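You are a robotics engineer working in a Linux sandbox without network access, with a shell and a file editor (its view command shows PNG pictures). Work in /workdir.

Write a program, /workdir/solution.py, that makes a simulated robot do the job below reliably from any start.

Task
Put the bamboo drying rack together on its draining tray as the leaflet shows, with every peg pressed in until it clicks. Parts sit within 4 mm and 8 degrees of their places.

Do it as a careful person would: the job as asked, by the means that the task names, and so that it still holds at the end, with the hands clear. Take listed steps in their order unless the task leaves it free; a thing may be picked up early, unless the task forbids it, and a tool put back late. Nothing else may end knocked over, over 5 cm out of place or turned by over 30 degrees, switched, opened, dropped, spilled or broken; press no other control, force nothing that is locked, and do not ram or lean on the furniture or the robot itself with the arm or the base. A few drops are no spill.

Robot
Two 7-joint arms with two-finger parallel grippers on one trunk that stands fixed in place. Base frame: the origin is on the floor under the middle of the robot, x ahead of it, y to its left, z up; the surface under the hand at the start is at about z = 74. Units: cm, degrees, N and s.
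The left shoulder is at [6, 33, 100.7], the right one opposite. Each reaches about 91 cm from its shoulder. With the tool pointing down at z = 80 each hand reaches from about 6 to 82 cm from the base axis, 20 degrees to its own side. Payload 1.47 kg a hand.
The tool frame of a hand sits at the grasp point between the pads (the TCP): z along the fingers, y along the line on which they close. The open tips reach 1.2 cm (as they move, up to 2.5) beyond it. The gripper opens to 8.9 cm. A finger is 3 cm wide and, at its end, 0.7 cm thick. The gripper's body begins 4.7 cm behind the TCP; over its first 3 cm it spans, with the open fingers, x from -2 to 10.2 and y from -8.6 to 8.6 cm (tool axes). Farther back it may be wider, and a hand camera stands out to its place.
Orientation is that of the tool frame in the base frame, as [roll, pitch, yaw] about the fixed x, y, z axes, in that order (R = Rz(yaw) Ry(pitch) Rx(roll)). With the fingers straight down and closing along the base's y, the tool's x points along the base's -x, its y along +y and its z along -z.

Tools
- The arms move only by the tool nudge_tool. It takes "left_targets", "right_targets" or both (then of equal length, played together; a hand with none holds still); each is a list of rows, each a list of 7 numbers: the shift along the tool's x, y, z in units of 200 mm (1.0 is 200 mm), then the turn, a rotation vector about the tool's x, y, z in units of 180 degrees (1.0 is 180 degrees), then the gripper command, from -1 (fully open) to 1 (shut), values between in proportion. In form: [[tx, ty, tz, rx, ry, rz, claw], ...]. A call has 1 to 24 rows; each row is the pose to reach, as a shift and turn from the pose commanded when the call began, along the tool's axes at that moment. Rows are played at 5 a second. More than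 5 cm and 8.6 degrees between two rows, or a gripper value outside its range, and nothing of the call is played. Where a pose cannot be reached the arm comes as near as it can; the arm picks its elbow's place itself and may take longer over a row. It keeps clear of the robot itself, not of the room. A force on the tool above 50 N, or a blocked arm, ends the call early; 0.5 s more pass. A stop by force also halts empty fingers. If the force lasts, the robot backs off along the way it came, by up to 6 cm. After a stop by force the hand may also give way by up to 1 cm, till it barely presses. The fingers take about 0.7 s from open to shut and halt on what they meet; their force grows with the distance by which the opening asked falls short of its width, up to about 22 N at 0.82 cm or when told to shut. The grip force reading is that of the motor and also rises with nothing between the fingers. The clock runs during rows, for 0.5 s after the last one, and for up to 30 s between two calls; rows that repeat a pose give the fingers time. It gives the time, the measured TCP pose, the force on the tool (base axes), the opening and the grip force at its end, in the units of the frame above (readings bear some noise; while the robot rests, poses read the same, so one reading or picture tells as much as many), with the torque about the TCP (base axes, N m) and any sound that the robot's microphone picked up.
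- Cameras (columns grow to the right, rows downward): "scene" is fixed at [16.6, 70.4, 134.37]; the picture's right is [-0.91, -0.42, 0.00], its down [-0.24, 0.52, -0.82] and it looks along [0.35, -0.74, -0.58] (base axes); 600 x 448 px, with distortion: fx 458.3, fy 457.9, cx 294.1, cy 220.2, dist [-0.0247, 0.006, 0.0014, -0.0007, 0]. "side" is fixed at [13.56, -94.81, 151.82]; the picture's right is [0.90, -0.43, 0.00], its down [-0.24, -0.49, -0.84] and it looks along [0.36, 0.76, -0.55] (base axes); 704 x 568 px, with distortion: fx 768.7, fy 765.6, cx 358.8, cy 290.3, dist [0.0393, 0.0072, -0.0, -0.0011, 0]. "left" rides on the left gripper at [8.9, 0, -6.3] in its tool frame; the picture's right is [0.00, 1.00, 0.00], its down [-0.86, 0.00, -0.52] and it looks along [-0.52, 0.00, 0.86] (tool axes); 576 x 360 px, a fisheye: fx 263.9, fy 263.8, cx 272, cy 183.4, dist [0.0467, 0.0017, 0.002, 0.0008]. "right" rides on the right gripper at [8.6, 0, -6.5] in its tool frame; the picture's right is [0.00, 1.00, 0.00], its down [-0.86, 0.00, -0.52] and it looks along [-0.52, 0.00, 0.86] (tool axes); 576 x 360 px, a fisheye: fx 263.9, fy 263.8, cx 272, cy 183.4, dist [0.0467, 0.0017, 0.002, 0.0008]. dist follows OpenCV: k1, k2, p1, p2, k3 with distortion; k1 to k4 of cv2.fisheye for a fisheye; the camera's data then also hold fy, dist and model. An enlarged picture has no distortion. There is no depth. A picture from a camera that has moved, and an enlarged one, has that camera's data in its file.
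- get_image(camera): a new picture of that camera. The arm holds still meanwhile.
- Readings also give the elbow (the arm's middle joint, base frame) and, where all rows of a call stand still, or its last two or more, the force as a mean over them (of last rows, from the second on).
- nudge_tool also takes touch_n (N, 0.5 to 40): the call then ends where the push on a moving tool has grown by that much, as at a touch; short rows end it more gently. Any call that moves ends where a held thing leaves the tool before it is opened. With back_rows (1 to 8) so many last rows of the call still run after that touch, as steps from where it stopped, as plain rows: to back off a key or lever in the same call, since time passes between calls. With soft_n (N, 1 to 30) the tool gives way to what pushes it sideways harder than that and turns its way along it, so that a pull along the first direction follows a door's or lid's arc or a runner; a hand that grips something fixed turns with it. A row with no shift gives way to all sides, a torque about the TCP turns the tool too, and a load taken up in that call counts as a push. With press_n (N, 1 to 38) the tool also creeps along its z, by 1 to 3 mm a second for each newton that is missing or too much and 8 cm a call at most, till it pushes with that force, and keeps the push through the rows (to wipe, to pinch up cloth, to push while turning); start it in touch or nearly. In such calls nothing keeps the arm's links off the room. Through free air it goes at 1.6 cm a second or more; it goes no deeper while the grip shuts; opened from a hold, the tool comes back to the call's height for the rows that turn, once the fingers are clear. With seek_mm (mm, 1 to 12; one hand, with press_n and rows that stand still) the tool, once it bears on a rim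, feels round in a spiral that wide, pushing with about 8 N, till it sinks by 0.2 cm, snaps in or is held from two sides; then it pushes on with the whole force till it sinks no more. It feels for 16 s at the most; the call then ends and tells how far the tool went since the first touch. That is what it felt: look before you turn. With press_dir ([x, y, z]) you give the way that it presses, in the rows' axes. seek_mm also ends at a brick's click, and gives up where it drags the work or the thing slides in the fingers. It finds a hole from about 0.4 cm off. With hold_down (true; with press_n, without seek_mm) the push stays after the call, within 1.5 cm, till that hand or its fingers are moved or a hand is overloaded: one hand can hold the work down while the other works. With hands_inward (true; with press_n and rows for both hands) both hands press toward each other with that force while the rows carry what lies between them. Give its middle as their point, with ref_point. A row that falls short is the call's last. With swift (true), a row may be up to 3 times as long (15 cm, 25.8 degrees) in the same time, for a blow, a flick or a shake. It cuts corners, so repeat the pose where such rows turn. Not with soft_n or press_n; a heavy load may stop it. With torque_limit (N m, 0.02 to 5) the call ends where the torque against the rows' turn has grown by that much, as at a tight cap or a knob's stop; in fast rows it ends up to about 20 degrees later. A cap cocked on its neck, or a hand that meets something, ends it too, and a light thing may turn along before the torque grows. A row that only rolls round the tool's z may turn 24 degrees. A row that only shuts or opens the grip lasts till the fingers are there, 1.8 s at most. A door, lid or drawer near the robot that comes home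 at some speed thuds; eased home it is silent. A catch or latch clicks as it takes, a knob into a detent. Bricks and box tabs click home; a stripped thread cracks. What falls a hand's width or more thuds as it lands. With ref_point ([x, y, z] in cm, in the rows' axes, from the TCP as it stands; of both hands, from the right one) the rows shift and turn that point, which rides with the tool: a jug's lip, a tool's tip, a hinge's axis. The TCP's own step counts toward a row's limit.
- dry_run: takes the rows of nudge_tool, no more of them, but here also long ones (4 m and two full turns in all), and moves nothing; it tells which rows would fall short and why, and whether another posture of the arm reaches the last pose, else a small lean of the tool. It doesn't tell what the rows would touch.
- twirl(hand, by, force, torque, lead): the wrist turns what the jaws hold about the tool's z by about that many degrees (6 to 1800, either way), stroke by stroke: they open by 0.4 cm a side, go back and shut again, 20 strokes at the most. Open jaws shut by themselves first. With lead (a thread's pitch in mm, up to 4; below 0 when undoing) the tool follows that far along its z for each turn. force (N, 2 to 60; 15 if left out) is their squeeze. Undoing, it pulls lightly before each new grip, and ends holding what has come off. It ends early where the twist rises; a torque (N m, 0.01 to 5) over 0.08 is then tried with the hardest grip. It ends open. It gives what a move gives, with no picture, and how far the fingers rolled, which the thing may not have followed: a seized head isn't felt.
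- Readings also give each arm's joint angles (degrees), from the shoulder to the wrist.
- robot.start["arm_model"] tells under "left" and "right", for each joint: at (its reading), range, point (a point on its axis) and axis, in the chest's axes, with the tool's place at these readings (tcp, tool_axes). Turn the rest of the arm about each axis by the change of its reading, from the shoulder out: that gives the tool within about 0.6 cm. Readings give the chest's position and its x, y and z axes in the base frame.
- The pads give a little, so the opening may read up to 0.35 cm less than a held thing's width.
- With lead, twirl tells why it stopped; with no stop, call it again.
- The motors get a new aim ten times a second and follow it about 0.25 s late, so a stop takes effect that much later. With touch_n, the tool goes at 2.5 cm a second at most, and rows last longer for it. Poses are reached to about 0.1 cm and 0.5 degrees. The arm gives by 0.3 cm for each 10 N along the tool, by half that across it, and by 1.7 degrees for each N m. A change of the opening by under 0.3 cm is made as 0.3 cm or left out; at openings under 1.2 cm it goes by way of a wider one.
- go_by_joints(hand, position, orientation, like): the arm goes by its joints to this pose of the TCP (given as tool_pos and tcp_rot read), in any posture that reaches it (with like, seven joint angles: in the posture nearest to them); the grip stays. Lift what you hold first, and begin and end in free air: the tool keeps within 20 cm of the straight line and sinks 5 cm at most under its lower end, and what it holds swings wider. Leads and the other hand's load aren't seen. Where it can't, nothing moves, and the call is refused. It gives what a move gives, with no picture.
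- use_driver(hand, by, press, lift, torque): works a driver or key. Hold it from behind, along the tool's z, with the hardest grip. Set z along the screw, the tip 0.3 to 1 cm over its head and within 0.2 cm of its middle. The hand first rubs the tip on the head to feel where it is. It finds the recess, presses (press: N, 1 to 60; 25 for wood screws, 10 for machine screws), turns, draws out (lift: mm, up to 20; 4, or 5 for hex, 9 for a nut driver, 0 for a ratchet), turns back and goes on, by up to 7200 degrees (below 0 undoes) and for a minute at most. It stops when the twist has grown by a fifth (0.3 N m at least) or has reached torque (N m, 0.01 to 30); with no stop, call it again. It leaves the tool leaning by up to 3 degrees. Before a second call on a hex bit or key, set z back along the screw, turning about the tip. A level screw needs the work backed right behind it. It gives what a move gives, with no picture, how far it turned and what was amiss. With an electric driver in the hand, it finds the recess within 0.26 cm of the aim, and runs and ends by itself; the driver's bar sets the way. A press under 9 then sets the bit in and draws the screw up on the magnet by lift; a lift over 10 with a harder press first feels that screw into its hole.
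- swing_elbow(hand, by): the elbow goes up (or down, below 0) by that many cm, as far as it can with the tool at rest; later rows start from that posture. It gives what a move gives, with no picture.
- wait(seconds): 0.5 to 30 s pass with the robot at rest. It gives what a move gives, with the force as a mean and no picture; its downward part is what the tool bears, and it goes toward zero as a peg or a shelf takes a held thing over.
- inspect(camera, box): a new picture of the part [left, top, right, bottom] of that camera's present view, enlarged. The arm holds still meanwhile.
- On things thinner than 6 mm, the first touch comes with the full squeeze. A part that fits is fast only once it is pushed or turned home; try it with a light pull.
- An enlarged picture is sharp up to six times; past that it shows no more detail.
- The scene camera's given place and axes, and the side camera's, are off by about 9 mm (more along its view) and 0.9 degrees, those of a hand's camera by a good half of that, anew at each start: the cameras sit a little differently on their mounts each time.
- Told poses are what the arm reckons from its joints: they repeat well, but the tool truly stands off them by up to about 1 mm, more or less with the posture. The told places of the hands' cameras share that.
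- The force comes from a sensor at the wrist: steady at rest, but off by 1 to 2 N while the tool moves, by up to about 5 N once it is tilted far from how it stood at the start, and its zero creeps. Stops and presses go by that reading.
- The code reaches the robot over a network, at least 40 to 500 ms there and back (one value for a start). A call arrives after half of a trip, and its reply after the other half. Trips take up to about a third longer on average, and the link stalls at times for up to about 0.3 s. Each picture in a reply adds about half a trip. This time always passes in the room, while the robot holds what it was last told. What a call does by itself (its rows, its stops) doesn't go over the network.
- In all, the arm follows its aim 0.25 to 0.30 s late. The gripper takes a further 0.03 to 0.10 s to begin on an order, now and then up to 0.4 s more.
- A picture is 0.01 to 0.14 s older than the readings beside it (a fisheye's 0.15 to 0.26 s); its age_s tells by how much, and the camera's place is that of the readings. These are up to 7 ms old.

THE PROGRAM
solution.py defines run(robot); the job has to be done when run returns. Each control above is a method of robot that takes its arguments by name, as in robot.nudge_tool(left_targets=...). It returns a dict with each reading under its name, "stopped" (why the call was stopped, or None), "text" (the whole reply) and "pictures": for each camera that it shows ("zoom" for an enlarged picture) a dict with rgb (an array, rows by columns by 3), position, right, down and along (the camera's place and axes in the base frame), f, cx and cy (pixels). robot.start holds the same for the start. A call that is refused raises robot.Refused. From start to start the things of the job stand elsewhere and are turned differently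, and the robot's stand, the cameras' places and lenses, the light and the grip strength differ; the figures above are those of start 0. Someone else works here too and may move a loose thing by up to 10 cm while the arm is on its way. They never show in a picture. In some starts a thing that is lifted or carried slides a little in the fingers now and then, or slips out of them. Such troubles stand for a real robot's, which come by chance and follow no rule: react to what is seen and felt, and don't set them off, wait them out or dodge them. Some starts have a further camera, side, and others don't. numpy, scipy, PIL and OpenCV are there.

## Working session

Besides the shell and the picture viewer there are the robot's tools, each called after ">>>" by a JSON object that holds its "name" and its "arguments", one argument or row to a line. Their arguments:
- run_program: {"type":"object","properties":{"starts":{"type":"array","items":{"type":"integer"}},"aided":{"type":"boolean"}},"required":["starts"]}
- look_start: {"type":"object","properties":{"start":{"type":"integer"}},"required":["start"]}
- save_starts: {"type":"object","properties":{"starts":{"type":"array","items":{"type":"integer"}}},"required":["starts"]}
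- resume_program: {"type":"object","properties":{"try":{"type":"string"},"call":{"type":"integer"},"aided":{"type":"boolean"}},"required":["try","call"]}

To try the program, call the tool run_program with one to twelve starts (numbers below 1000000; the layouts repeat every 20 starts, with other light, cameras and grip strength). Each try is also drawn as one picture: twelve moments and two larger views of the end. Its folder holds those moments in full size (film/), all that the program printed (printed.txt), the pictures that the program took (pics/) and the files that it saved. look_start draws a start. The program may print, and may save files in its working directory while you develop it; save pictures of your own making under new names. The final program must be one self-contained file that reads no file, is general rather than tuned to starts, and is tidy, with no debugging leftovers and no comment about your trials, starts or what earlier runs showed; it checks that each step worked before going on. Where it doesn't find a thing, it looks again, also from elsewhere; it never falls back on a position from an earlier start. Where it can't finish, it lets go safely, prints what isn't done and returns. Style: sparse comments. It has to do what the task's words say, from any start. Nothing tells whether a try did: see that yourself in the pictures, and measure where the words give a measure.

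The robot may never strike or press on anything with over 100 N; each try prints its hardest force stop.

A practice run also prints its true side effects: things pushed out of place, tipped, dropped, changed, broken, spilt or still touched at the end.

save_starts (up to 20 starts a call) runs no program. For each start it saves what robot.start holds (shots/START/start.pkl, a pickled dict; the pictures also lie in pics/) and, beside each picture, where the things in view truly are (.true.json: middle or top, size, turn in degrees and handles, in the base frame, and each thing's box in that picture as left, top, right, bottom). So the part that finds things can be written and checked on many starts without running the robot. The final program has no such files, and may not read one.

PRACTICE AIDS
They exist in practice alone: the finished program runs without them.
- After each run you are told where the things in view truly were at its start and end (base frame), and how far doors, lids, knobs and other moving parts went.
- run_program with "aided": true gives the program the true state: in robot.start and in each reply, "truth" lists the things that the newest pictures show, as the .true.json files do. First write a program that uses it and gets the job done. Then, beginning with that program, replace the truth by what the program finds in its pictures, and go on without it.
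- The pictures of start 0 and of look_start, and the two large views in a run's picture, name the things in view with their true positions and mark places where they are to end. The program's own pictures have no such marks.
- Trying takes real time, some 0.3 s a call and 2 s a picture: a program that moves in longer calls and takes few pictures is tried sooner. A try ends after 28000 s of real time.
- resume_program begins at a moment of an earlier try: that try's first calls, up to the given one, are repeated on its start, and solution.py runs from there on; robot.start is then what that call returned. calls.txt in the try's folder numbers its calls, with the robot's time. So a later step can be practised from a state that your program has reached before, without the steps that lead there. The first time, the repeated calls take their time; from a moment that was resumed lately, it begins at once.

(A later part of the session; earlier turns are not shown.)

```bash
cd /workdir; cat dev/a_geom.py dev/d_arm.py
```

```text
"""Assembles the bamboo drying rack: rails, slats, shelf, pegs, cup. Units: cm, degrees, N."""
import collections
import contextlib
import functools
import itertools

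import cv2
import numpy as np
from scipy.ndimage import uniform_filter
from scipy.spatial.transform import Rotation

UP = np.array([0.0, 0.0, 1.0])
DOWN_TOOL = np.diag([-1.0, 1.0, -1.0, 1.0])


class Trouble(Exception):
    """A step that did not work out and may be tried anew."""


def unit(v):
    v = np.asarray(v, float)
    return v / np.maximum(np.linalg.norm(v, axis=-1, keepdims=True), 1e-9)


def frame(position=(0, 0, 0), rotvec=(0, 0, 0)):
    T = np.eye(4)
    T[:3, :3] = cv2.Rodrigues(np.radians(np.asarray(rotvec, float)))[0]
    T[:3, 3] = position
    return T


def flat(x, y, z, yaw=0.0):
    return frame((x, y, z), (0, 0, yaw))


def inv(T):
    out = np.eye(4)
    out[:3, :3] = T[:3, :3].T
    out[:3, 3] = -T[:3, :3].T @ T[:3, 3]
    return out


def apply(T, points):
    return np.asarray(points, float) @ T[:3, :3].T + T[:3, 3]


def shifted(T, by):
    out = T.copy()
    out[:3, 3] += by
    return out


def raised(T, dz):
    return shifted(T, UP * dz)


def at_height(T, z):
    return raised(T, z - T[2, 3])


def rotvec_of(T):
    return Rotation.from_matrix(T[:3, :3]).as_rotvec(degrees=True)


def heading_of(way):
    return np.degrees(np.arctan2(way[1], way[0]))


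def yaw_of(T):
    return heading_of(T[:, 0])


def wrap(angle):
    return (angle + 180) % 360 - 180


def angle_between(a, b):
    return np.degrees(np.arccos(np.clip(unit(a) @ unit(b), -1, 1)))


def swing(a, b):
    """Rotation vector of the shortest turn from direction a to direction b."""
    return unit(np.cross(a, b)) * angle_between(a, b)


def swung(T, axis, position):
    """The pose at that position, turned the shortest way till its z lies along the axis."""
    out = frame(rotvec=swing(T[:3, 2], axis)) @ T
    out[:3, 3] = position
    return out


def gap(A, B):
    return np.linalg.norm(A[:3, 3] - B[:3, 3]), np.linalg.norm(rotvec_of(inv(A) @ B))


# ---------------------------------------------------------------- moving

OPEN = 8.87


class Arm:
    def __init__(self, robot, side):
        self.robot, self.side = robot, side
        self.sign = 1 if side == "left" else -1
        start = robot.start
        model = start["arm_model"][side]
        points = np.array(model["point"])
        self.shoulder = points[1] @ np.array(start["chest axes"]) + start["chest position"]
        self.span = np.linalg.norm(points[3] - points[1]) + np.linalg.norm(points[4] - points[3])
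        wrist = (points[5] - model["tcp"]) @ np.array(model["tool_axes"]).T
        self.wrist_back, self.wrist_aside = -wrist[2], np.hypot(*wrist[:2])
        self.camera = Camera()
        self.load = None
        self.clicked = False
        self.read(start)
        self.aim, self.settled, self.opening = self.pose, 1, OPEN
        self.idle_force = self.force
        self.mount = inv(self.pose) @ camera_pose(start["pictures"][side])

    def read(self, reply):
        self.pose = frame(reply[self.side + "_tool_pos"])
        self.pose[:3, :3] = Rotation.from_euler("xyz", reply[self.side + "_tcp_rot"], degrees=True).as_matrix()
        self.joints = np.array(reply[self.side + "_joint angles"])
        self.width = reply[self.side + "_width"]
        self.force = np.array(reply[self.side + "_ft_force"])
        self.listen(reply)
        if self.load:
            self.load.pose = self.pose @ self.load.offset

    @property
    def push(self):
        return self.force - self.idle_force

    def listen(self, reply):
        self.clicked |= any(word in str(reply.get("heard")) for word in ("snap", "click"))

    def reach(self, tool):
        """How much of the arm's stretch is left at this pose, and about how far its last joint is turned."""
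        x, y, z = apply(inv(tool), self.shoulder)
        spare = self.span - np.hypot(np.hypot(x, y) - self.wrist_aside, z + self.wrist_back)
        return spare, np.degrees(np.arctan2(-y, -x))

    def path(self, start, goal, twist, stride):
        """Straight steps to the goal, rolling the way round that the wrist allows."""
        lean = swing(start[:3, 2], goal[:3, 2])
        leant = swung(start, goal[:3, 2], goal[:3, 3])
        roll = rotvec_of(inv(leant) @ goal)[2]
        wanted = twist + wrap(self.reach(leant)[1] - twist) - self.reach(goal)[1]
        roll += 360 * round((wanted - roll) / 360)
        shift = goal[:3, 3] - start[:3, 3]
        n = int(np.ceil(max(1, np.linalg.norm(shift) / stride, np.hypot(np.linalg.norm(lean), roll) / 8)))
        steps = []
        for t in np.arange(1, n + 1) / n:
            steps.append(frame(rotvec=lean * t) @ start @ frame(rotvec=(0, 0, roll * t)))
            steps[-1][:3, 3] = start[:3, 3] + shift * t
        return steps

    def route(self, goals, stride):
        twist = self.reach(self.aim)[1]
        twist += 360 * round((self.sign * self.joints[6] - twist) / 360)
        steps = [self.aim]
        for goal in goals:
            steps += self.path(steps[-1], goal, twist, stride)
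            twist = self.reach(goal)[1]
        return steps[1:]

    def play(self, steps, **options):
        """Plays the poses as rows; tells whether nothing stopped them."""
        for part in np.array_split(steps, np.ceil(len(steps) / 24)):
            changes = inv(self.aim) @ part
            rows = [[*d[:3, 3] / 20, *rotvec_of(d) / 180, 1 - 2 * self.opening / OPEN] for d in changes]
            try:
                reply = self.robot.nudge_tool(**{self.side + "_targets": np.array(rows).tolist()}, **options)
            except self.robot.Refused as refusal:
                raise Trouble(refusal) from refusal
            self.read(reply)
            self.aim = part[-1]
            if reply["stopped"] or "press_n" in options or "as far as the arm can" in reply["text"]:
                self.aim, self.settled = self.pose, 0
            if reply["stopped"]:
                return False
        return True

    def move(self, *goals, stride=4.0):
        """Goes through the goals in free air; tells whether it got there."""
        if not self.play(self.route(goals, stride) + [goals[-1]]):
            return False
        # Rows count from the commanded pose, which after a stop is known only through the readings.
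        miss = inv(self.aim) @ self.pose
        distance, angle = gap(self.pose, goals[-1])
        self.settled = self.settled + 1 if distance < 0.15 and angle < 0.6 else 1
        self.aim = self.aim @ frame(miss[:3, 3] / self.settled, rotvec_of(miss) / self.settled)
        return distance < 0.6 and angle < 2.5

    def feel(self, *goals, force, stride):
        """Goes slowly through the goals; tells whether a touch of that force ended the move."""
        return not self.play(self.route(goals, stride) + [goals[-1]], touch_n=force)

    def feel_round(self):
        """Feels round for a hole on whose rim the load stands."""
        self.play([self.aim] * 4, press_n=8, seek_mm=5, press_dir=(-self.aim[2, :3]).tolist())

    def wipe(self, by):
        """Shifts the hand slowly while it presses lightly down."""
        steps = [self.aim] * 4 + self.route([shifted(self.aim, by)], 0.3)
        self.play(steps, press_n=5, press_dir=(-self.aim[2, :3]).tolist())

    def grip(self, opening):
        self.opening = opening
        self.play([self.aim] * 2)

    def look(self):
        reply = self.robot.get_image(camera=self.side)
        self.listen(reply)
        return View(reply["pictures"][self.side], self.camera, self.pose, self.width)

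    def looking(self, eye, target, heading):
        """The tool pose that puts the camera at `eye`, looking at the target."""
        camera = flat(0, 0, 0, heading) @ DOWN_TOOL @ self.mount
        return swung(camera, np.subtract(target, eye), eye) @ inv(self.mount)

    def park(self):
        """Takes the hand out of the way and brings the elbow back up if it has wandered."""
        home = flat(38, 42 * self.sign, TABLE + 32, 90 * self.sign) @ DOWN_TOOL
        arrived = self.move(raised(self.aim, max(0, TABLE + 24 - self.aim[2, 3])), home)
        if abs(self.joints[2]) > 35 or not arrived:
            x, y, _ = home[:3, 3] - self.shoulder
            like = [-self.sign * np.degrees(np.arctan2(y, x)), -25, 0, 125, 0, 80, self.sign * self.reach(home)[1]]
            orientation = Rotation.from_matrix(home[:3, :3]).as_euler("xyz", degrees=True)
            with contextlib.suppress(self.robot.Refused):
                self.read(self.robot.go_by_joints(hand=self.side, position=home[:3, 3].tolist(),
                                                  orientation=orientation.tolist(), like=np.array(like).tolist()))
                self.aim, self.settled = self.pose, 0
```

>>> {"name": "run_program", "arguments": {
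  "starts": [900,903,905,906,908,911,912,914,915,916,917,919]
}}

```text
start 900: the program ran to its end; ended at 670 s after 306 calls; force stops 0; side effects: none; picture: runs/034_start900/film.png
truly, at the start (base frame, cm): notched rail middle [38.6, -1.6, 75.6], turned -85.0 degrees; notched rail middle [45.3, 3.5, 75.6], turned -81.0 degrees; drilled slat middle [40.7, 29.5, 75.0], turned -1.0 degrees; drilled slat middle [46.4, 28.0, 75.0], turned -3.0 degrees; drilled slat middle [52.5, 25.6, 75.0], turned 4.0 degrees; drilled slat middle [57.8, 26.6, 75.0], turned 2.0 degrees; cup shelf middle [69.3, 24.1, 74.8], turned -84.0 degrees; chopstick cup middle [76.6, -10.1, 79.0], turned -35.0 degrees; bamboo peg middle [49.9, -25.7, 79.1], turned -81.0 degrees; bamboo peg middle [50.6, -30.2, 79.1], turned -81.0 degrees; bamboo peg middle [54.3, -25.0, 79.1], turned -81.0 degrees; bamboo peg middle [55.0, -29.5, 79.1], turned -81.0 degrees; bamboo peg middle [58.6, -24.3, 79.1], turned -81.0 degrees; bamboo peg middle [59.3, -28.7, 79.1], turned -81.0 degrees; bamboo peg middle [62.9, -23.6, 79.1], turned -81.0 degrees; bamboo peg middle [63.7, -28.0, 79.1], turned -81.0 degrees
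truly, at the end (base frame, cm): notched rail middle [66.2, 1.3, 76.0], turned -90.0 degrees; notched rail middle [54.2, 1.3, 76.0], turned -90.0 degrees; drilled slat middle [60.1, 7.5, 77.2], turned 90.0 degrees; drilled slat middle [60.1, 3.1, 77.2], turned 90.0 degrees; drilled slat middle [60.2, 11.9, 77.2], turned 90.0 degrees; drilled slat middle [60.2, -1.3, 77.2], turned 90.0 degrees; cup shelf middle [60.2, -7.5, 77.0], turned -90.0 degrees; chopstick cup middle [60.3, -7.5, 79.4], turned -65.0 degrees; bamboo peg middle [57.2, 11.9, 81.5], turned 70.0 degrees; bamboo peg middle [57.1, 7.5, 81.5], turned -51.0 degrees; bamboo peg middle [63.1, -1.3, 81.6], turned -51.0 degrees; bamboo peg middle [57.2, -1.3, 81.5], turned -51.0 degrees; bamboo peg middle [63.2, 11.9, 81.5], turned -51.0 degrees; bamboo peg middle [63.1, 7.5, 81.5], turned -3.0 degrees; bamboo peg middle [63.1, 3.1, 81.5], turned -39.0 degrees; bamboo peg middle [57.1, 3.2, 81.5], turned -51.0 degrees
The rack is assembled.

start 903: the program ran to its end; ended at 564 s after 276 calls; force stops 0; side effects: none; picture: runs/034_start903/film.png
truly, at the start (base frame, cm): notched rail middle [39.0, 2.2, 75.6], turned -96.0 degrees; notched rail middle [45.4, -1.6, 75.6], turned -82.0 degrees; drilled slat middle [39.2, 30.8, 75.0], turned 0.0 degrees; drilled slat middle [44.5, 28.3, 75.0], turned 13.0 degrees; drilled slat middle [50.2, 27.7, 75.0], turned 2.0 degrees; drilled slat middle [61.7, 28.6, 75.0], turned -16.0 degrees; cup shelf middle [70.9, 26.4, 74.8], turned -3.0 degrees; chopstick cup middle [71.3, -25.3, 79.0], turned 33.0 degrees; bamboo peg middle [47.3, -19.6, 79.1], turned -93.0 degrees; bamboo peg middle [47.1, -24.1, 79.1], turned -93.0 degrees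; bamboo peg middle [51.7, -19.9, 79.1], turned -93.0 degrees; bamboo peg middle [51.5, -24.3, 79.1], turned -93.0 degrees; bamboo peg middle [56.1, -20.1, 79.1], turned -93.0 degrees; bamboo peg middle [55.9, -24.6, 79.1], turned -93.0 degrees; bamboo peg middle [60.5, -20.3, 79.1], turned -93.0 degrees; bamboo peg middle [60.3, -24.8, 79.1], turned -93.0 degrees
truly, at the end (base frame, cm): notched rail middle [54.2, 1.3, 76.0], turned -90.0 degrees; notched rail middle [66.2, 1.3, 76.0], turned -90.0 degrees; drilled slat middle [60.2, -1.2, 77.2], turned 90.0 degrees; drilled slat middle [60.1, 11.9, 77.2], turned 90.0 degrees; drilled slat middle [60.2, 3.2, 77.2], turned 90.0 degrees; drilled slat middle [60.2, 7.6, 77.2], turned -90.0 degrees; cup shelf middle [60.2, -7.5, 77.0], turned 90.0 degrees; chopstick cup middle [60.3, -7.5, 79.4], turned 51.0 degrees; bamboo peg middle [57.1, 11.9, 81.5], turned 46.0 degrees; bamboo peg middle [63.2, 3.2, 81.5], turned -76.0 degrees; bamboo peg middle [63.2, 7.6, 81.5], turned -27.0 degrees; bamboo peg middle [57.1, 7.6, 81.5], turned -75.0 degrees; bamboo peg middle [63.1, 11.9, 81.5], turned -51.0 degrees; bamboo peg middle [57.2, -1.2, 81.5], turned -63.0 degrees; bamboo peg middle [57.2, 3.2, 81.5], turned -75.0 degrees; bamboo peg middle [63.2, -1.2, 81.5], turned -63.0 degrees
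The rack is assembled.

start 905: the program ran to its end; ended at 631 s after 306 calls; force stops 0; side effects: none; picture: runs/034_start905/film.png
truly, at the start (base frame, cm): notched rail middle [39.2, 8.3, 75.6], turned -96.0 degrees; notched rail middle [46.0, 7.1, 75.6], turned -95.0 degrees; drilled slat middle [38.9, 32.9, 75.0], turned -10.0 degrees; drilled slat middle [45.8, 35.5, 75.0], turned -1.0 degrees; drilled slat middle [50.9, 34.7, 75.0], turned 8.0 degrees; drilled slat middle [57.5, 34.2, 75.0], turned 11.0 degrees; cup shelf middle [65.0, 32.0, 74.8], turned -2.0 degrees; chopstick cup middle [75.6, -22.5, 79.0], turned 148.0 degrees; bamboo peg middle [40.9, -16.8, 79.1], turned -83.0 degrees; bamboo peg middle [41.4, -21.3, 79.1], turned -83.0 degrees; bamboo peg middle [45.2, -16.3, 79.1], turned -83.0 degrees; bamboo peg middle [45.7, -20.8, 79.1], turned -83.0 degrees; bamboo peg middle [49.6, -15.8, 79.1], turned -83.0 degrees; bamboo peg middle [50.1, -20.3, 79.1], turned -83.0 degrees; bamboo peg middle [54.0, -15.3, 79.1], turned -83.0 degrees; bamboo peg middle [54.5, -19.8, 79.1], turned -83.0 degrees
truly, at the end (base frame, cm): notched rail middle [54.1, 6.4, 76.0], turned -90.0 degrees; notched rail middle [66.1, 6.3, 76.0], turned -90.0 degrees; drilled slat middle [60.2, 16.9, 77.2], turned -90.0 degrees; drilled slat middle [60.1, 3.8, 77.2], turned -90.0 degrees; drilled slat middle [60.2, 8.2, 77.2], turned 90.0 degrees; drilled slat middle [60.2, 12.5, 77.2], turned 90.0 degrees; cup shelf middle [60.0, -2.4, 77.0], turned -90.0 degrees; chopstick cup middle [60.0, -2.4, 79.4], turned 118.0 degrees; bamboo peg middle [63.1, 3.7, 81.6], turned -65.0 degrees; bamboo peg middle [57.2, 3.7, 81.5], turned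 -65.0 degrees; bamboo peg middle [57.2, 8.2, 81.5], turned -18.0 degrees; bamboo peg middle [63.2, 8.2, 81.5], turned -5.0 degrees; bamboo peg middle [57.2, 16.9, 81.5], turned -6.0 degrees; bamboo peg middle [57.2, 12.5, 81.5], turned 54.0 degrees; bamboo peg middle [63.2, 16.9, 81.5], turned -53.0 degrees; bamboo peg middle [63.2, 12.5, 81.5], turned -54.0 degrees
The rack is assembled.

start 906: the program ran to its end; ended at 934 s after 429 calls; force stops 0; side effects: none; picture: runs/034_start906/film.png
truly, at the start (base frame, cm): notched rail middle [36.0, 14.1, 75.6], turned 92.0 degrees; notched rail middle [43.6, 2.1, 75.6], turned 74.0 degrees; drilled slat middle [40.7, 29.8, 75.0], turned -6.0 degrees; drilled slat middle [46.3, 27.2, 75.0], turned 6.0 degrees; drilled slat middle [52.3, 28.3, 75.0], turned 4.0 degrees; drilled slat middle [58.5, 29.1, 75.0], turned -1.0 degrees; cup shelf middle [68.5, 29.0, 74.8], turned 2.0 degrees; chopstick cup middle [58.9, -22.3, 79.0], turned -78.0 degrees; bamboo peg middle [38.5, -19.6, 79.1], turned -90.0 degrees; bamboo peg middle [38.5, -24.1, 79.1], turned -90.0 degrees; bamboo peg middle [42.9, -19.7, 79.1], turned -90.0 degrees; bamboo peg middle [42.9, -24.2, 79.1], turned -90.0 degrees; bamboo peg middle [47.3, -19.7, 79.1], turned -90.0 degrees; bamboo peg middle [47.3, -24.2, 79.1], turned -90.0 degrees; bamboo peg middle [51.7, -19.7, 79.1], turned -90.0 degrees; bamboo peg middle [51.7, -24.2, 79.1], turned -90.0 degrees
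truly, at the end (base frame, cm): notched rail middle [54.2, 1.2, 76.0], turned -90.0 degrees; notched rail middle [66.2, 1.2, 76.0], turned -90.0 degrees; drilled slat middle [60.2, -1.3, 77.2], turned -90.0 degrees; drilled slat middle [60.2, 11.8, 77.2], turned 90.0 degrees; drilled slat middle [60.3, 7.4, 77.2], turned 90.0 degrees; drilled slat middle [60.2, 3.1, 77.2], turned 90.0 degrees; cup shelf middle [60.3, -7.6, 77.0], turned 90.0 degrees; chopstick cup middle [60.3, -7.6, 79.4], turned -72.0 degrees; bamboo peg middle [57.2, -1.3, 81.5], turned -85.0 degrees; bamboo peg middle [63.2, -1.3, 81.5], turned -84.0 degrees; bamboo peg middle [57.2, 3.1, 81.5], turned -72.0 degrees; bamboo peg middle [63.2, 3.1, 81.5], turned -72.0 degrees; bamboo peg middle [63.2, 11.8, 81.5], turned -49.0 degrees; bamboo peg middle [57.2, 11.9, 81.6], turned 52.0 degrees; bamboo peg middle [63.3, 7.4, 81.5], turned -12.0 degrees; bamboo peg middle [57.3, 7.4, 81.5], turned -35.0 degrees
The rack is assembled.

start 908: the program ran to its end; ended at 665 s after 301 calls; force stops 0; side effects: none; picture: runs/034_start908/film.png
truly, at the start (base frame, cm): notched rail middle [50.7, -3.0, 75.6], turned 92.0 degrees; notched rail middle [55.9, -3.3, 75.6], turned -84.0 degrees; drilled slat middle [49.4, 27.3, 75.0], turned 1.0 degrees; drilled slat middle [55.4, 26.3, 75.0], turned 17.0 degrees; drilled slat middle [64.9, 28.4, 75.0], turned -15.0 degrees; drilled slat middle [71.5, 26.0, 75.0], turned 177.0 degrees; cup shelf middle [81.4, 26.5, 74.8], turned -166.0 degrees; chopstick cup middle [83.1, -21.2, 79.0], turned 27.0 degrees; bamboo peg middle [61.9, -23.6, 79.1], turned -69.0 degrees; bamboo peg middle [63.5, -27.8, 79.1], turned -69.0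 degrees; bamboo peg middle [66.0, -22.0, 79.1], turned -69.0 degrees; bamboo peg middle [67.6, -26.2, 79.1], turned -69.0 degrees; bamboo peg middle [70.1, -20.4, 79.1], turned -69.0 degrees; bamboo peg middle [71.7, -24.6, 79.1], turned -69.0 degrees; bamboo peg middle [74.2, -18.8, 79.1], turned -69.0 degrees; bamboo peg middle [75.8, -23.0, 79.1], turned -69.0 degrees
truly, at the end (base frame, cm): notched rail middle [64.2, 1.4, 76.0], turned -90.0 degrees; notched rail middle [76.2, 1.4, 76.0], turned -90.0 degrees; drilled slat middle [70.1, 3.2, 77.2], turned 90.0 degrees; drilled slat middle [70.2, 11.9, 77.2], turned 90.0 degrees; drilled slat middle [70.1, 7.6, 77.2], turned -90.0 degrees; drilled slat middle [70.1, -1.2, 77.2], turned -90.0 degrees; cup shelf middle [70.2, -7.4, 77.0], turned -90.0 degrees; chopstick cup middle [70.1, -7.3, 79.4], turned 46.0 degrees; bamboo peg middle [73.2, 11.9, 81.5], turned -3.0 degrees; bamboo peg middle [67.1, -1.2, 81.5], turned -26.0 degrees; bamboo peg middle [67.1, 3.2, 81.5], turned 9.0 degrees; bamboo peg middle [73.1, 7.6, 81.5], turned -50.0 degrees; bamboo peg middle [67.1, 7.6, 81.5], turned -50.0 degrees; bamboo peg middle [73.1, -1.2, 81.5], turned -15.0 degrees; bamboo peg middle [67.2, 12.0, 81.5], turned -14.0 degrees; bamboo peg middle [73.1, 3.2, 81.6], turned -27.0 degrees
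The rack is assembled.

start 911: the program ran to its end; ended at 688 s after 294 calls; force stops 0; side effects: none; picture: runs/034_start911/film.png
truly, at the start (base frame, cm): notched rail middle [48.9, 3.8, 75.6], turned -91.0 degrees; notched rail middle [57.2, 2.7, 75.6], turned -91.0 degrees; drilled slat middle [50.4, 33.8, 75.0], turned -178.0 degrees; drilled slat middle [55.5, 29.3, 75.0], turned -9.0 degrees; drilled slat middle [61.6, 35.9, 75.0], turned -6.0 degrees; drilled slat middle [71.3, 32.3, 75.0], turned -9.0 degrees; cup shelf middle [79.9, 32.8, 74.8], turned -178.0 degrees; chopstick cup middle [75.9, -16.2, 79.0], turned 115.0 degrees; bamboo peg middle [48.9, -16.8, 79.1], turned -81.0 degrees; bamboo peg middle [49.6, -21.2, 79.1], turned -81.0 degrees; bamboo peg middle [53.3, -16.1, 79.1], turned -81.0 degrees; bamboo peg middle [54.0, -20.5, 79.1], turned -81.0 degrees; bamboo peg middle [57.6, -15.4, 79.1], turned -81.0 degrees; bamboo peg middle [58.3, -19.9, 79.1], turned -81.0 degrees; bamboo peg middle [62.0, -14.7, 79.1], turned -81.0 degrees; bamboo peg middle [62.7, -19.2, 79.1], turned -81.0 degrees
truly, at the end (base frame, cm): notched rail middle [76.1, 6.2, 76.0], turned -90.0 degrees; notched rail middle [64.1, 6.2, 76.0], turned -90.0 degrees; drilled slat middle [70.1, 3.5, 77.2], turned -90.0 degrees; drilled slat middle [70.1, 8.0, 77.2], turned -90.0 degrees; drilled slat middle [70.1, 16.8, 77.2], turned -90.0 degrees; drilled slat middle [70.2, 12.4, 77.2], turned -90.0 degrees; cup shelf middle [70.1, -2.6, 77.0], turned -90.0 degrees; chopstick cup middle [70.1, -2.4, 79.4], turned 133.0 degrees; bamboo peg middle [67.1, 3.5, 81.5], turned -15.0 degrees; bamboo peg middle [73.1, 8.0, 81.5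], turned -51.0 degrees; bamboo peg middle [73.2, 12.3, 81.5], turned -2.0 degrees; bamboo peg middle [67.1, 8.0, 81.5], turned -31.0 degrees; bamboo peg middle [73.1, 16.8, 81.5], turned -87.0 degrees; bamboo peg middle [67.2, 12.3, 81.5], turned -15.0 degrees; bamboo peg middle [67.1, 16.8, 81.5], turned -87.0 degrees; bamboo peg middle [73.1, 3.6, 81.5], turned -3.0 degrees
The rack is assembled.

start 912: the program ran to its end; ended at 637 s after 305 calls; force stops 0; side effects: none; picture: runs/034_start912/film.png
truly, at the start (base frame, cm): notched rail middle [45.1, 6.3, 75.6], turned -90.0 degrees; notched rail middle [48.3, 7.4, 75.6], turned 89.0 degrees; drilled slat middle [41.5, 24.3, 75.0], turned -179.0 degrees; drilled slat middle [48.7, 31.6, 75.0], turned 5.0 degrees; drilled slat middle [56.7, 35.1, 75.0], turned -177.0 degrees; drilled slat middle [63.5, 35.4, 75.0], turned -10.0 degrees; cup shelf middle [80.2, 29.3, 74.8], turned -172.0 degrees; chopstick cup middle [68.2, -15.5, 79.0], turned 2.0 degrees; bamboo peg middle [47.9, -15.2, 79.1], turned -118.0 degrees; bamboo peg middle [45.8, -19.1, 79.1], turned -118.0 degrees; bamboo peg middle [51.8, -17.2, 79.1], turned -118.0 degrees; bamboo peg middle [49.7, -21.2, 79.1], turned -118.0 degrees; bamboo peg middle [55.7, -19.3, 79.1], turned -118.0 degrees; bamboo peg middle [53.6, -23.3, 79.1], turned -118.0 degrees; bamboo peg middle [59.6, -21.4, 79.1], turned -118.0 degrees; bamboo peg middle [57.5, -25.3, 79.1], turned -118.0 degrees
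truly, at the end (base frame, cm): notched rail middle [71.1, 6.3, 76.0], turned -90.0 degrees; notched rail middle [59.1, 6.3, 76.0], turned -90.0 degrees; drilled slat middle [65.1, 16.9, 77.2], turned -90.0 degrees; drilled slat middle [65.1, 8.1, 77.2], turned 90.0 degrees; drilled slat middle [65.1, 3.7, 77.2], turned -90.0 degrees; drilled slat middle [65.2, 12.5, 77.2], turned -90.0 degrees; cup shelf middle [65.0, -2.5, 77.0], turned -90.0 degrees; chopstick cup middle [65.0, -2.6, 79.4], turned 149.0 degrees; bamboo peg middle [68.1, 3.7, 81.5], turned -87.0 degrees; bamboo peg middle [68.1, 8.1, 81.5], turned -63.0 degrees; bamboo peg middle [68.1, 16.9, 81.5], turned -39.0 degrees; bamboo peg middle [62.1, 16.9, 81.5], turned -27.0 degrees; bamboo peg middle [68.2, 12.5, 81.5], turned -63.0 degrees; bamboo peg middle [62.2, 12.5, 81.6], turned -78.0 degrees; bamboo peg middle [62.1, 8.1, 81.5], turned -63.0 degrees; bamboo peg middle [62.1, 3.7, 81.5], turned -99.0 degrees
The rack is assembled.

start 914: the program ran to its end; ended at 650 s after 296 calls; force stops 0; side effects: none; picture: runs/034_start914/film.png
truly, at the start (base frame, cm): notched rail middle [35.6, 1.6, 75.6], turned -88.0 degrees; notched rail middle [40.6, 5.8, 75.6], turned -85.0 degrees; drilled slat middle [34.8, 27.9, 75.0], turned 1.0 degrees; drilled slat middle [40.6, 33.9, 75.0], turned 170.0 degrees; drilled slat middle [46.4, 33.7, 75.0], turned -5.0 degrees; drilled slat middle [70.9, 18.1, 75.0], turned 8.0 degrees; cup shelf middle [56.8, 32.5, 74.8], turned -4.0 degrees; chopstick cup middle [71.9, -20.6, 79.0], turned -93.0 degrees; bamboo peg middle [45.5, -19.8, 79.1], turned -88.0 degrees; bamboo peg middle [45.7, -24.3, 79.1], turned -88.0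 degrees; bamboo peg middle [49.9, -19.6, 79.1], turned -88.0 degrees; bamboo peg middle [50.0, -24.1, 79.1], turned -88.0 degrees; bamboo peg middle [54.3, -19.4, 79.1], turned -88.0 degrees; bamboo peg middle [54.4, -23.9, 79.1], turned -88.0 degrees; bamboo peg middle [58.7, -19.2, 79.1], turned -88.0 degrees; bamboo peg middle [58.8, -23.7, 79.1], turned -88.0 degrees
truly, at the end (base frame, cm): notched rail middle [49.1, 6.8, 76.0], turned -90.0 degrees; notched rail middle [61.1, 6.8, 76.0], turned -90.0 degrees; drilled slat middle [55.2, 13.0, 77.2], turned 90.0 degrees; drilled slat middle [55.1, 8.6, 77.2], turned 90.0 degrees; drilled slat middle [55.1, 4.2, 77.2], turned -90.0 degrees; drilled slat middle [55.2, 17.4, 77.2], turned 89.0 degrees; cup shelf middle [55.0, -2.0, 77.0], turned -90.0 degrees; chopstick cup middle [55.0, -1.9, 79.4], turned -76.0 degrees; bamboo peg middle [58.2, 17.4, 81.5], turned 25.0 degrees; bamboo peg middle [52.0, 4.2, 81.5], turned -57.0 degrees; bamboo peg middle [58.2, 13.0, 81.6], turned 26.0 degrees; bamboo peg middle [58.0, 4.2, 81.5], turned -69.0 degrees; bamboo peg middle [52.2, 13.0, 81.5], turned 26.0 degrees; bamboo peg middle [58.2, 8.6, 81.6], turned -59.0 degrees; bamboo peg middle [52.2, 17.5, 81.5], turned -130.0 degrees; bamboo peg middle [52.1, 8.6, 81.5], turned 70.0 degrees
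The rack is assembled.

start 915: the program ran to its end; ended at 653 s after 296 calls; force stops 0; side effects: none; picture: runs/034_start915/film.png
truly, at the start (base frame, cm): notched rail middle [50.8, -25.2, 75.6], turned -10.0 degrees; notched rail middle [39.0, 5.2, 75.6], turned -94.0 degrees; drilled slat middle [34.2, 33.0, 75.0], turned 1.0 degrees; drilled slat middle [37.9, 30.1, 75.0], turned 1.0 degrees; drilled slat middle [46.5, 36.2, 75.0], turned -174.0 degrees; drilled slat middle [51.0, 31.8, 75.0], turned 1.0 degrees; cup shelf middle [58.2, 32.6, 74.8], turned -180.0 degrees; chopstick cup middle [59.2, -14.3, 79.0], turned 48.0 degrees; bamboo peg middle [34.3, -12.7, 79.1], turned -96.0 degrees; bamboo peg middle [33.8, -17.2, 79.1], turned -96.0 degrees; bamboo peg middle [38.7, -13.2, 79.1], turned -96.0 degrees; bamboo peg middle [38.2, -17.7, 79.1], turned -96.0 degrees; bamboo peg middle [43.1, -13.7, 79.1], turned -96.0 degrees; bamboo peg middle [42.6, -18.2, 79.1], turned -96.0 degrees; bamboo peg middle [47.4, -14.2, 79.1], turned -96.0 degrees; bamboo peg middle [46.9, -18.7, 79.1], turned -96.0 degrees
truly, at the end (base frame, cm): notched rail middle [49.2, 6.7, 76.0], turned -90.0 degrees; notched rail middle [61.2, 6.7, 76.0], turned -90.0 degrees; drilled slat middle [55.3, 4.0, 77.2], turned 90.0 degrees; drilled slat middle [55.2, 8.5, 77.2], turned 90.0 degrees; drilled slat middle [55.2, 17.3, 77.2], turned 90.0 degrees; drilled slat middle [55.2, 12.9, 77.2], turned 90.0 degrees; cup shelf middle [55.2, -2.1, 77.0], turned 90.0 degrees; chopstick cup middle [55.2, -2.2, 79.4], turned 67.0 degrees; bamboo peg middle [58.3, 4.0, 81.5], turned -103.0 degrees; bamboo peg middle [52.2, 4.1, 81.5], turned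 -90.0 degrees; bamboo peg middle [52.2, 12.9, 81.5], turned -77.0 degrees; bamboo peg middle [58.2, 12.9, 81.5], turned 6.0 degrees; bamboo peg middle [52.2, 17.3, 81.5], turned 43.0 degrees; bamboo peg middle [52.2, 8.5, 81.5], turned -78.0 degrees; bamboo peg middle [58.2, 17.3, 81.5], turned 19.0 degrees; bamboo peg middle [58.2, 8.5, 81.5], turned -78.0 degrees
The rack is assembled.

start 916: the program ran to its end; ended at 705 s after 301 calls; force stops 0; side effects: none; picture: runs/034_start916/film.png
truly, at the start (base frame, cm): notched rail middle [34.1, 3.9, 75.6], turned 90.0 degrees; notched rail middle [41.1, 7.4, 75.6], turned -83.0 degrees; drilled slat middle [34.5, 33.7, 75.0], turned -166.0 degrees; drilled slat middle [41.7, 31.4, 75.0], turned -2.0 degrees; drilled slat middle [47.1, 32.7, 75.0], turned 9.0 degrees; drilled slat middle [55.3, 32.0, 75.0], turned -1.0 degrees; cup shelf middle [67.0, 36.0, 74.8], turned 99.0 degrees; chopstick cup middle [62.1, -15.1, 79.0], turned 93.0 degrees; bamboo peg middle [35.8, -14.4, 79.1], turned -108.0 degrees; bamboo peg middle [34.4, -18.7, 79.1], turned -108.0 degrees; bamboo peg middle [40.0, -15.8, 79.1], turned -108.0 degrees; bamboo peg middle [38.6, -20.1, 79.1], turned -108.0 degrees; bamboo peg middle [44.2, -17.1, 79.1], turned -108.0 degrees; bamboo peg middle [42.8, -21.4, 79.1], turned -108.0 degrees; bamboo peg middle [48.3, -18.5, 79.1], turned -108.0 degrees; bamboo peg middle [47.0, -22.8, 79.1], turned -108.0 degrees
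truly, at the end (base frame, cm): notched rail middle [49.2, 6.2, 76.0], turned -90.0 degrees; notched rail middle [61.2, 6.2, 76.0], turned -90.0 degrees; drilled slat middle [55.2, 16.8, 77.2], turned -90.0 degrees; drilled slat middle [55.3, 3.7, 77.2], turned 90.0 degrees; drilled slat middle [55.3, 12.5, 77.2], turned 90.0 degrees; drilled slat middle [55.2, 8.0, 77.2], turned 90.0 degrees; cup shelf middle [55.3, -2.5, 77.0], turned 90.0 degrees; chopstick cup middle [55.4, -2.5, 79.4], turned 111.0 degrees; bamboo peg middle [58.3, 12.5, 81.5], turned -6.0 degrees; bamboo peg middle [52.3, 3.7, 81.5], turned -104.0 degrees; bamboo peg middle [52.3, 12.5, 81.5], turned -104.0 degrees; bamboo peg middle [58.3, 3.7, 81.5], turned -89.0 degrees; bamboo peg middle [58.2, 16.8, 81.5], turned 17.0 degrees; bamboo peg middle [52.2, 16.8, 81.5], turned 28.0 degrees; bamboo peg middle [58.1, 8.1, 81.5], turned -91.0 degrees; bamboo peg middle [52.2, 8.0, 81.5], turned -78.0 degrees
The rack is assembled.

start 917: the program ran to its end; ended at 683 s after 302 calls; force stops 0; side effects: none; picture: runs/034_start917/film.png
truly, at the start (base frame, cm): notched rail middle [39.0, -7.9, 75.6], turned -81.0 degrees; notched rail middle [31.7, -2.2, 75.6], turned 93.0 degrees; drilled slat middle [36.4, 20.5, 75.0], turned 1.0 degrees; drilled slat middle [40.8, 16.8, 75.0], turned 5.0 degrees; drilled slat middle [45.3, 21.3, 75.0], turned 2.0 degrees; drilled slat middle [50.4, 19.3, 75.0], turned 1.0 degrees; cup shelf middle [62.7, 21.5, 74.8], turned -88.0 degrees; chopstick cup middle [38.7, -39.5, 79.0], turned -57.0 degrees; bamboo peg middle [36.5, -28.0, 79.1], turned -90.0 degrees; bamboo peg middle [36.5, -32.5, 79.1], turned -90.0 degrees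; bamboo peg middle [40.9, -28.0, 79.1], turned -90.0 degrees; bamboo peg middle [40.9, -32.5, 79.1], turned -90.0 degrees; bamboo peg middle [45.3, -28.0, 79.1], turned -90.0 degrees; bamboo peg middle [45.3, -32.5, 79.1], turned -90.0 degrees; bamboo peg middle [49.7, -28.0, 79.1], turned -90.0 degrees; bamboo peg middle [49.7, -32.5, 79.1], turned -90.0 degrees
truly, at the end (base frame, cm): notched rail middle [61.2, -8.7, 76.0], turned -90.0 degrees; notched rail middle [49.2, -8.7, 76.0], turned -90.0 degrees; drilled slat middle [55.2, -11.3, 77.2], turned 90.0 degrees; drilled slat middle [55.1, -6.9, 77.2], turned 90.0 degrees; drilled slat middle [55.2, 2.0, 77.2], turned 90.0 degrees; drilled slat middle [55.1, -2.5, 77.2], turned 90.0 degrees; cup shelf middle [55.1, -17.5, 77.0], turned -90.0 degrees; chopstick cup middle [55.2, -17.6, 79.4], turned -27.0 degrees; bamboo peg middle [58.1, -11.2, 81.5], turned -72.0 degrees; bamboo peg middle [52.2, -11.3, 81.5], turned -72.0 degrees; bamboo peg middle [52.1, -2.5, 81.5], turned -62.0 degrees; bamboo peg middle [58.1, -6.9, 81.5], turned -74.0 degrees; bamboo peg middle [58.1, -2.4, 81.6], turned -60.0 degrees; bamboo peg middle [52.1, -6.9, 81.5], turned -60.0 degrees; bamboo peg middle [58.2, 2.0, 81.5], turned -60.0 degrees; bamboo peg middle [52.2, 2.0, 81.6], turned -60.0 degrees
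The rack is assembled.

start 919: the program ran to its end; ended at 699 s after 312 calls; force stops 0; side effects: none; picture: runs/034_start919/film.png
truly, at the start (base frame, cm): notched rail middle [35.0, -2.6, 75.6], turned 81.0 degrees; notched rail middle [42.3, -4.9, 75.6], turned -89.0 degrees; drilled slat middle [35.8, 21.7, 75.0], turned -166.0 degrees; drilled slat middle [42.3, 21.1, 75.0], turned -2.0 degrees; drilled slat middle [47.8, 21.6, 75.0], turned -1.0 degrees; drilled slat middle [56.9, 22.0, 75.0], turned 168.0 degrees; cup shelf middle [70.8, 27.6, 74.8], turned -99.0 degrees; chopstick cup middle [36.6, -36.0, 79.0], turned 145.0 degrees; bamboo peg middle [38.0, -25.0, 79.1], turned -84.0 degrees; bamboo peg middle [38.5, -29.5, 79.1], turned -84.0 degrees; bamboo peg middle [42.4, -24.5, 79.1], turned -84.0 degrees; bamboo peg middle [42.9, -29.0, 79.1], turned -84.0 degrees; bamboo peg middle [46.8, -24.1, 79.1], turned -84.0 degrees; bamboo peg middle [47.3, -28.5, 79.1], turned -84.0 degrees; bamboo peg middle [51.2, -23.6, 79.1], turned -84.0 degrees; bamboo peg middle [51.6, -28.1, 79.1], turned -84.0 degrees
truly, at the end (base frame, cm): notched rail middle [49.1, -3.6, 76.0], turned -90.0 degrees; notched rail middle [61.1, -3.7, 76.0], turned -90.0 degrees; drilled slat middle [55.2, 7.0, 77.2], turned -90.0 degrees; drilled slat middle [55.1, 2.6, 77.2], turned 90.0 degrees; drilled slat middle [55.1, -1.9, 77.2], turned 90.0 degrees; drilled slat middle [55.1, -6.2, 77.2], turned 90.0 degrees; cup shelf middle [55.1, -12.4, 77.0], turned -90.0 degrees; chopstick cup middle [55.2, -12.4, 79.4], turned 174.0 degrees; bamboo peg middle [58.1, -6.2, 81.5], turned -78.0 degrees; bamboo peg middle [52.1, -6.2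, 81.5], turned -54.0 degrees; bamboo peg middle [52.1, -1.9, 81.5], turned -65.0 degrees; bamboo peg middle [58.1, -1.9, 81.5], turned -54.0 degrees; bamboo peg middle [58.2, 7.0, 81.5], turned -66.0 degrees; bamboo peg middle [52.1, 2.6, 81.5], turned -54.0 degrees; bamboo peg middle [52.2, 7.0, 81.5], turned -54.0 degrees; bamboo peg middle [58.1, 2.6, 81.5], turned -55.0 degrees
The rack is assembled.
```

```bash
cd /workdir; for d in runs/034_*; do echo $d $(grep -c get_image $d/calls.txt) $(grep -ci -E "snap|click" $d/calls.txt) $(grep -ci "thud" $d/calls.txt); done; head -5 runs/034_start906/calls.txt | cut -c1-250; cat tmp/pics.py
```

```text
runs/034_start900 80 0 0
runs/034_start903 68 0 0
runs/034_start905 68 0 0
runs/034_start906 77 0 0
runs/034_start908 71 0 0
runs/034_start911 70 0 0
runs/034_start912 70 0 0
runs/034_start914 68 0 0
runs/034_start915 72 0 0
runs/034_start916 68 0 0
runs/034_start917 73 0 0
runs/034_start919 74 0 0
1 3.6 s nudge_tool
2 7.2 s nudge_tool
3 9.3 s go_by_joints
4 12.4 s nudge_tool
5 12.7 s get_image
import glob,os,cv2,json,sys,numpy as np
r=sys.argv[1]
fs=[f for f in sorted(glob.glob(f'runs/{r}/pics/*.png')) if not os.path.basename(f).startswith('000')]
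if len(sys.argv)==2:
    print(' '.join(f"{i}:{os.path.basename(f)[:5]}{np.round(json.load(open(f[:-3]+'json'))['position']).astype(int).tolist()}".replace(' ','') for i,f in enumerate(fs) if i>=8)); sys.exit()
ims=[]
for i in map(int,sys.argv[2:]):
    im=cv2.resize(cv2.imread(fs[i]),(448,280),interpolation=cv2.INTER_AREA); cv2.putText(im,f'{i}',(4,16),0,0.55,(0,255,255),2); ims.append(im)
while len(ims)%3: ims.append(ims[0]*0)
cv2.imwrite('tmp/a.png',np.vstack([np.hstack(ims[k:k+3]) for k in range(0,len(ims),3)]))
```

View /workdir/runs/034_start906/film.png

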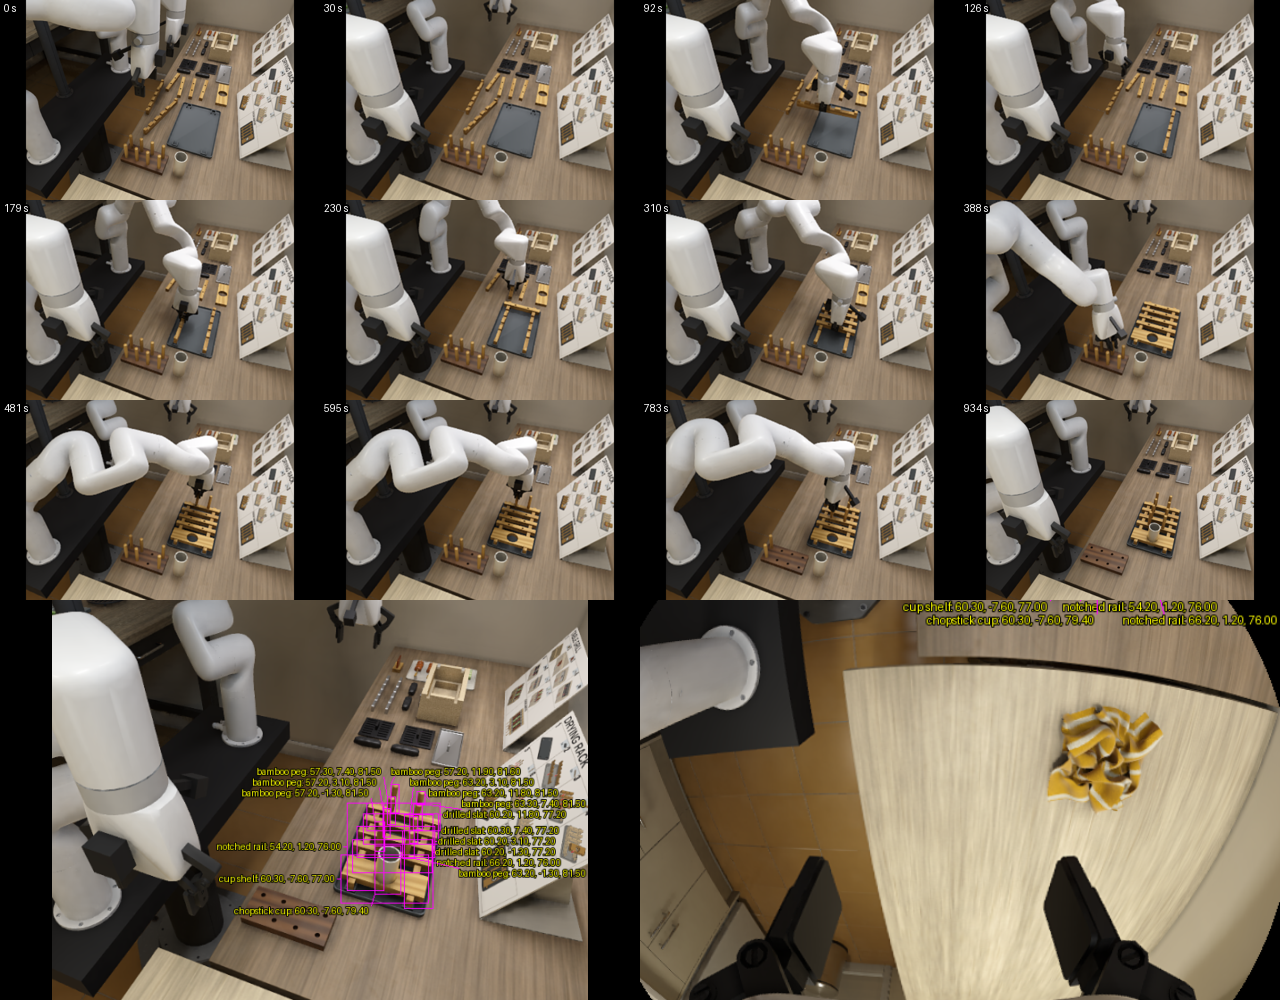

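```bash
cd /workdir; python - <<'E'
import glob
for d in sorted(glob.glob('runs/034_*')):
    L=[l.split() for l in open(d+'/calls.txt')]
    out=[];n=0;k=0
    for l in L:
        if l[-1]=='get_image':
            if n>12: out.append(f'img{k}@{l[1]}:{n}')
            n=0;k+=1
        else: n+=1
    print(d,out)
E
python tmp/pics.py 034_start906; echo; python tmp/pics.py 034_start900
```

```text
runs/034_start900 []
runs/034_start903 []
runs/034_start905 ['img48@423.9:26', 'img60@555.9:26']
runs/034_start906 ['img46@572.5:88', 'img47@643.0:44', 'img63@807.1:17']
runs/034_start908 ['img45@401.6:16', 'img57@521.7:14', 'img63@582.2:14']
runs/034_start911 ['img41@372.8:13', 'img47@447.4:16']
runs/034_start912 ['img44@382.3:17', 'img53@472.6:17', 'img62@553.0:13']
runs/034_start914 ['img45@408.1:15', 'img48@440.6:13', 'img54@515.4:22']
runs/034_start915 ['img46@407.5:14', 'img49@440.0:14']
runs/034_start916 ['img39@366.6:13', 'img42@404.3:13', 'img45@444.8:16', 'img48@480.7:13', 'img51@519.4:15', 'img57@584.6:13', 'img60@627.9:18']
runs/034_start917 ['img47@436.3:13', 'img53@502.2:16']
runs/034_start919 ['img60@573.9:16']
8:029_l[46,9,92] 9:033_l[46,9,84] 10:037_l[66,-6,92] 11:048_l[66,-6,95] 12:050_l[42,10,99] 13:053_l[38,21,99] 14:057_l[30,10,99] 15:059_l[43,17,99] 16:062_l[36,5,92] 17:065_l[36,5,84] 18:069_l[54,10,92] 19:076_l[54,10,96] 20:080_l[47,19,91] 21:084_l[47,19,83] 22:086_l[69,12,89] 23:093_l[69,12,93] 24:095_l[53,20,91] 25:099_l[53,20,83] 26:101_l[69,7,89] 27:108_l[69,7,94] 28:110_l[58,20,91] 29:114_l[58,20,83] 30:116_l[69,3,89] 31:125_l[69,3,93] 32:127_l[41,39,91] 33:131_l[42,38,83] 34:133_l[69,-1,89] 35:145_l[69,-1,94] 36:147_l[69,22,91] 37:150_l[69,22,83] 38:153_l[67,-8,88] 39:162_l[67,-8,93] 40:165_r[50,-21,99] 41:169_r[52,-23,92] 42:171_r[69,12,97] 43:184_r[51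,-28,98] 44:187_r[52,-29,90] 45:189_r[57,19,96] 46:284_r[57,19,96] 47:331_r[56,-24,99] 48:334_r[57,-25,90] 49:336_r[70,11,96] 50:349_r[45,-17,99] 51:351_r[34,-14,99] 52:354_r[39,-27,99] 53:356_r[40,-13,99] 54:359_r[58,-30,97] 55:362_r[58,-31,89] 56:364_r[66,8,94] 57:376_r[47,-28,99] 58:380_r[48,-30,91] 59:382_r[70,-1,96] 60:394_r[49,-26,97] 61:397_r[49,-26,89] 62:399_r[65,-1,94] 63:418_r[44,-31,97] 64:421_r[44,-31,89] 65:423_r[70,-7,94] 66:436_r[46,-25,97] 67:439_r[46,-25,89] 68:441_r[65,-6,94] 69:452_r[65,-29,98] 70:456_r[65,-29,90] 71:458_r[67,-13,95] 72:464_r[67,-13,98] 73:466_r[66,5,99] 74:468_r[55,6,99] 75:471_r[62,-6,99] 76:474_r[61,8,99]

8:029_l[39,-9,92] 9:033_l[39,-9,84] 10:036_l[66,-6,92] 11:043_l[66,-6,96] 12:047_r[44,12,92] 13:051_r[44,12,84] 14:054_r[54,10,92] 15:061_r[54,10,96] 16:065_l[53,17,91] 17:069_l[53,17,83] 18:074_l[60,23,99] 19:076_l[52,31,99] 20:080_l[50,19,99] 21:083_l[58,30,99] 22:086_l[52,17,91] 23:089_l[52,17,83] 24:092_l[69,12,89] 25:098_l[69,12,93] 26:101_l[40,21,91] 27:105_l[41,21,83] 28:109_l[49,27,99] 29:111_l[41,35,99] 30:115_l[39,22,99] 31:117_l[47,33,99] 32:120_l[40,21,91] 33:123_l[40,21,83] 34:125_l[68,8,89] 35:132_l[69,7,94] 36:134_l[46,20,91] 37:138_l[46,19,83] 38:140_l[69,3,89] 39:147_l[69,3,93] 40:149_l[58,20,91] 41:152_l[58,20,83] 42:155_l[67,-1,89] 43:161_l[67,-1,94] 44:164_l[76,25,91] 45:167_l[76,25,83] 46:169_l[67,-8,88] 47:176_l[67,-8,93] 48:180_r[61,-26,99] 49:184_r[63,-27,92] 50:186_r[68,13,97] 51:199_r[54,-30,99] 52:202_r[55,-31,91] 53:204_r[55,19,96] 54:217_r[62,-34,98] 55:220_r[63,-35,91] 56:223_r[70,10,96] 57:235_r[55,-38,97] 58:238_r[55,-38,89] 59:241_r[64,3,95] 60:253_r[67,-28,98] 61:256_r[67,-29,91] 62:259_r[70,2,96] 63:271_r[67,-36,97] 64:274_r[68,-36,89] 65:277_r[64,-1,94] 66:289_r[58,-33,97] 67:292_r[58,-33,89] 68:294_r[70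,-6,95] 69:307_r[58,-37,97] 70:310_r[58,-37,89] 71:312_r[65,-6,94] 72:325_r[79,-10,100] 73:328_r[82,-10,92] 74:330_r[65,-10,98] 75:337_r[63,-9,100] 76:339_r[66,5,99] 77:341_r[55,5,99] 78:344_r[62,-6,99] 79:347_r[60,8,99]
```

```bash
cd /workdir; python - <<'E'
import glob,cv2,numpy as np,os
def get(r,n): return cv2.imread(glob.glob(f'runs/{r}/pics/{n:03d}_*.png')[0])
ims=[get('034_start906',n) for n in (187,189,284)]+[get('034_start900',n) for n in (69,89,105)]
cv2.imwrite('tmp/a.png',np.vstack([np.hstack(ims[:3]),np.hstack(ims[3:])]))
E
```

```text
(no output)
```

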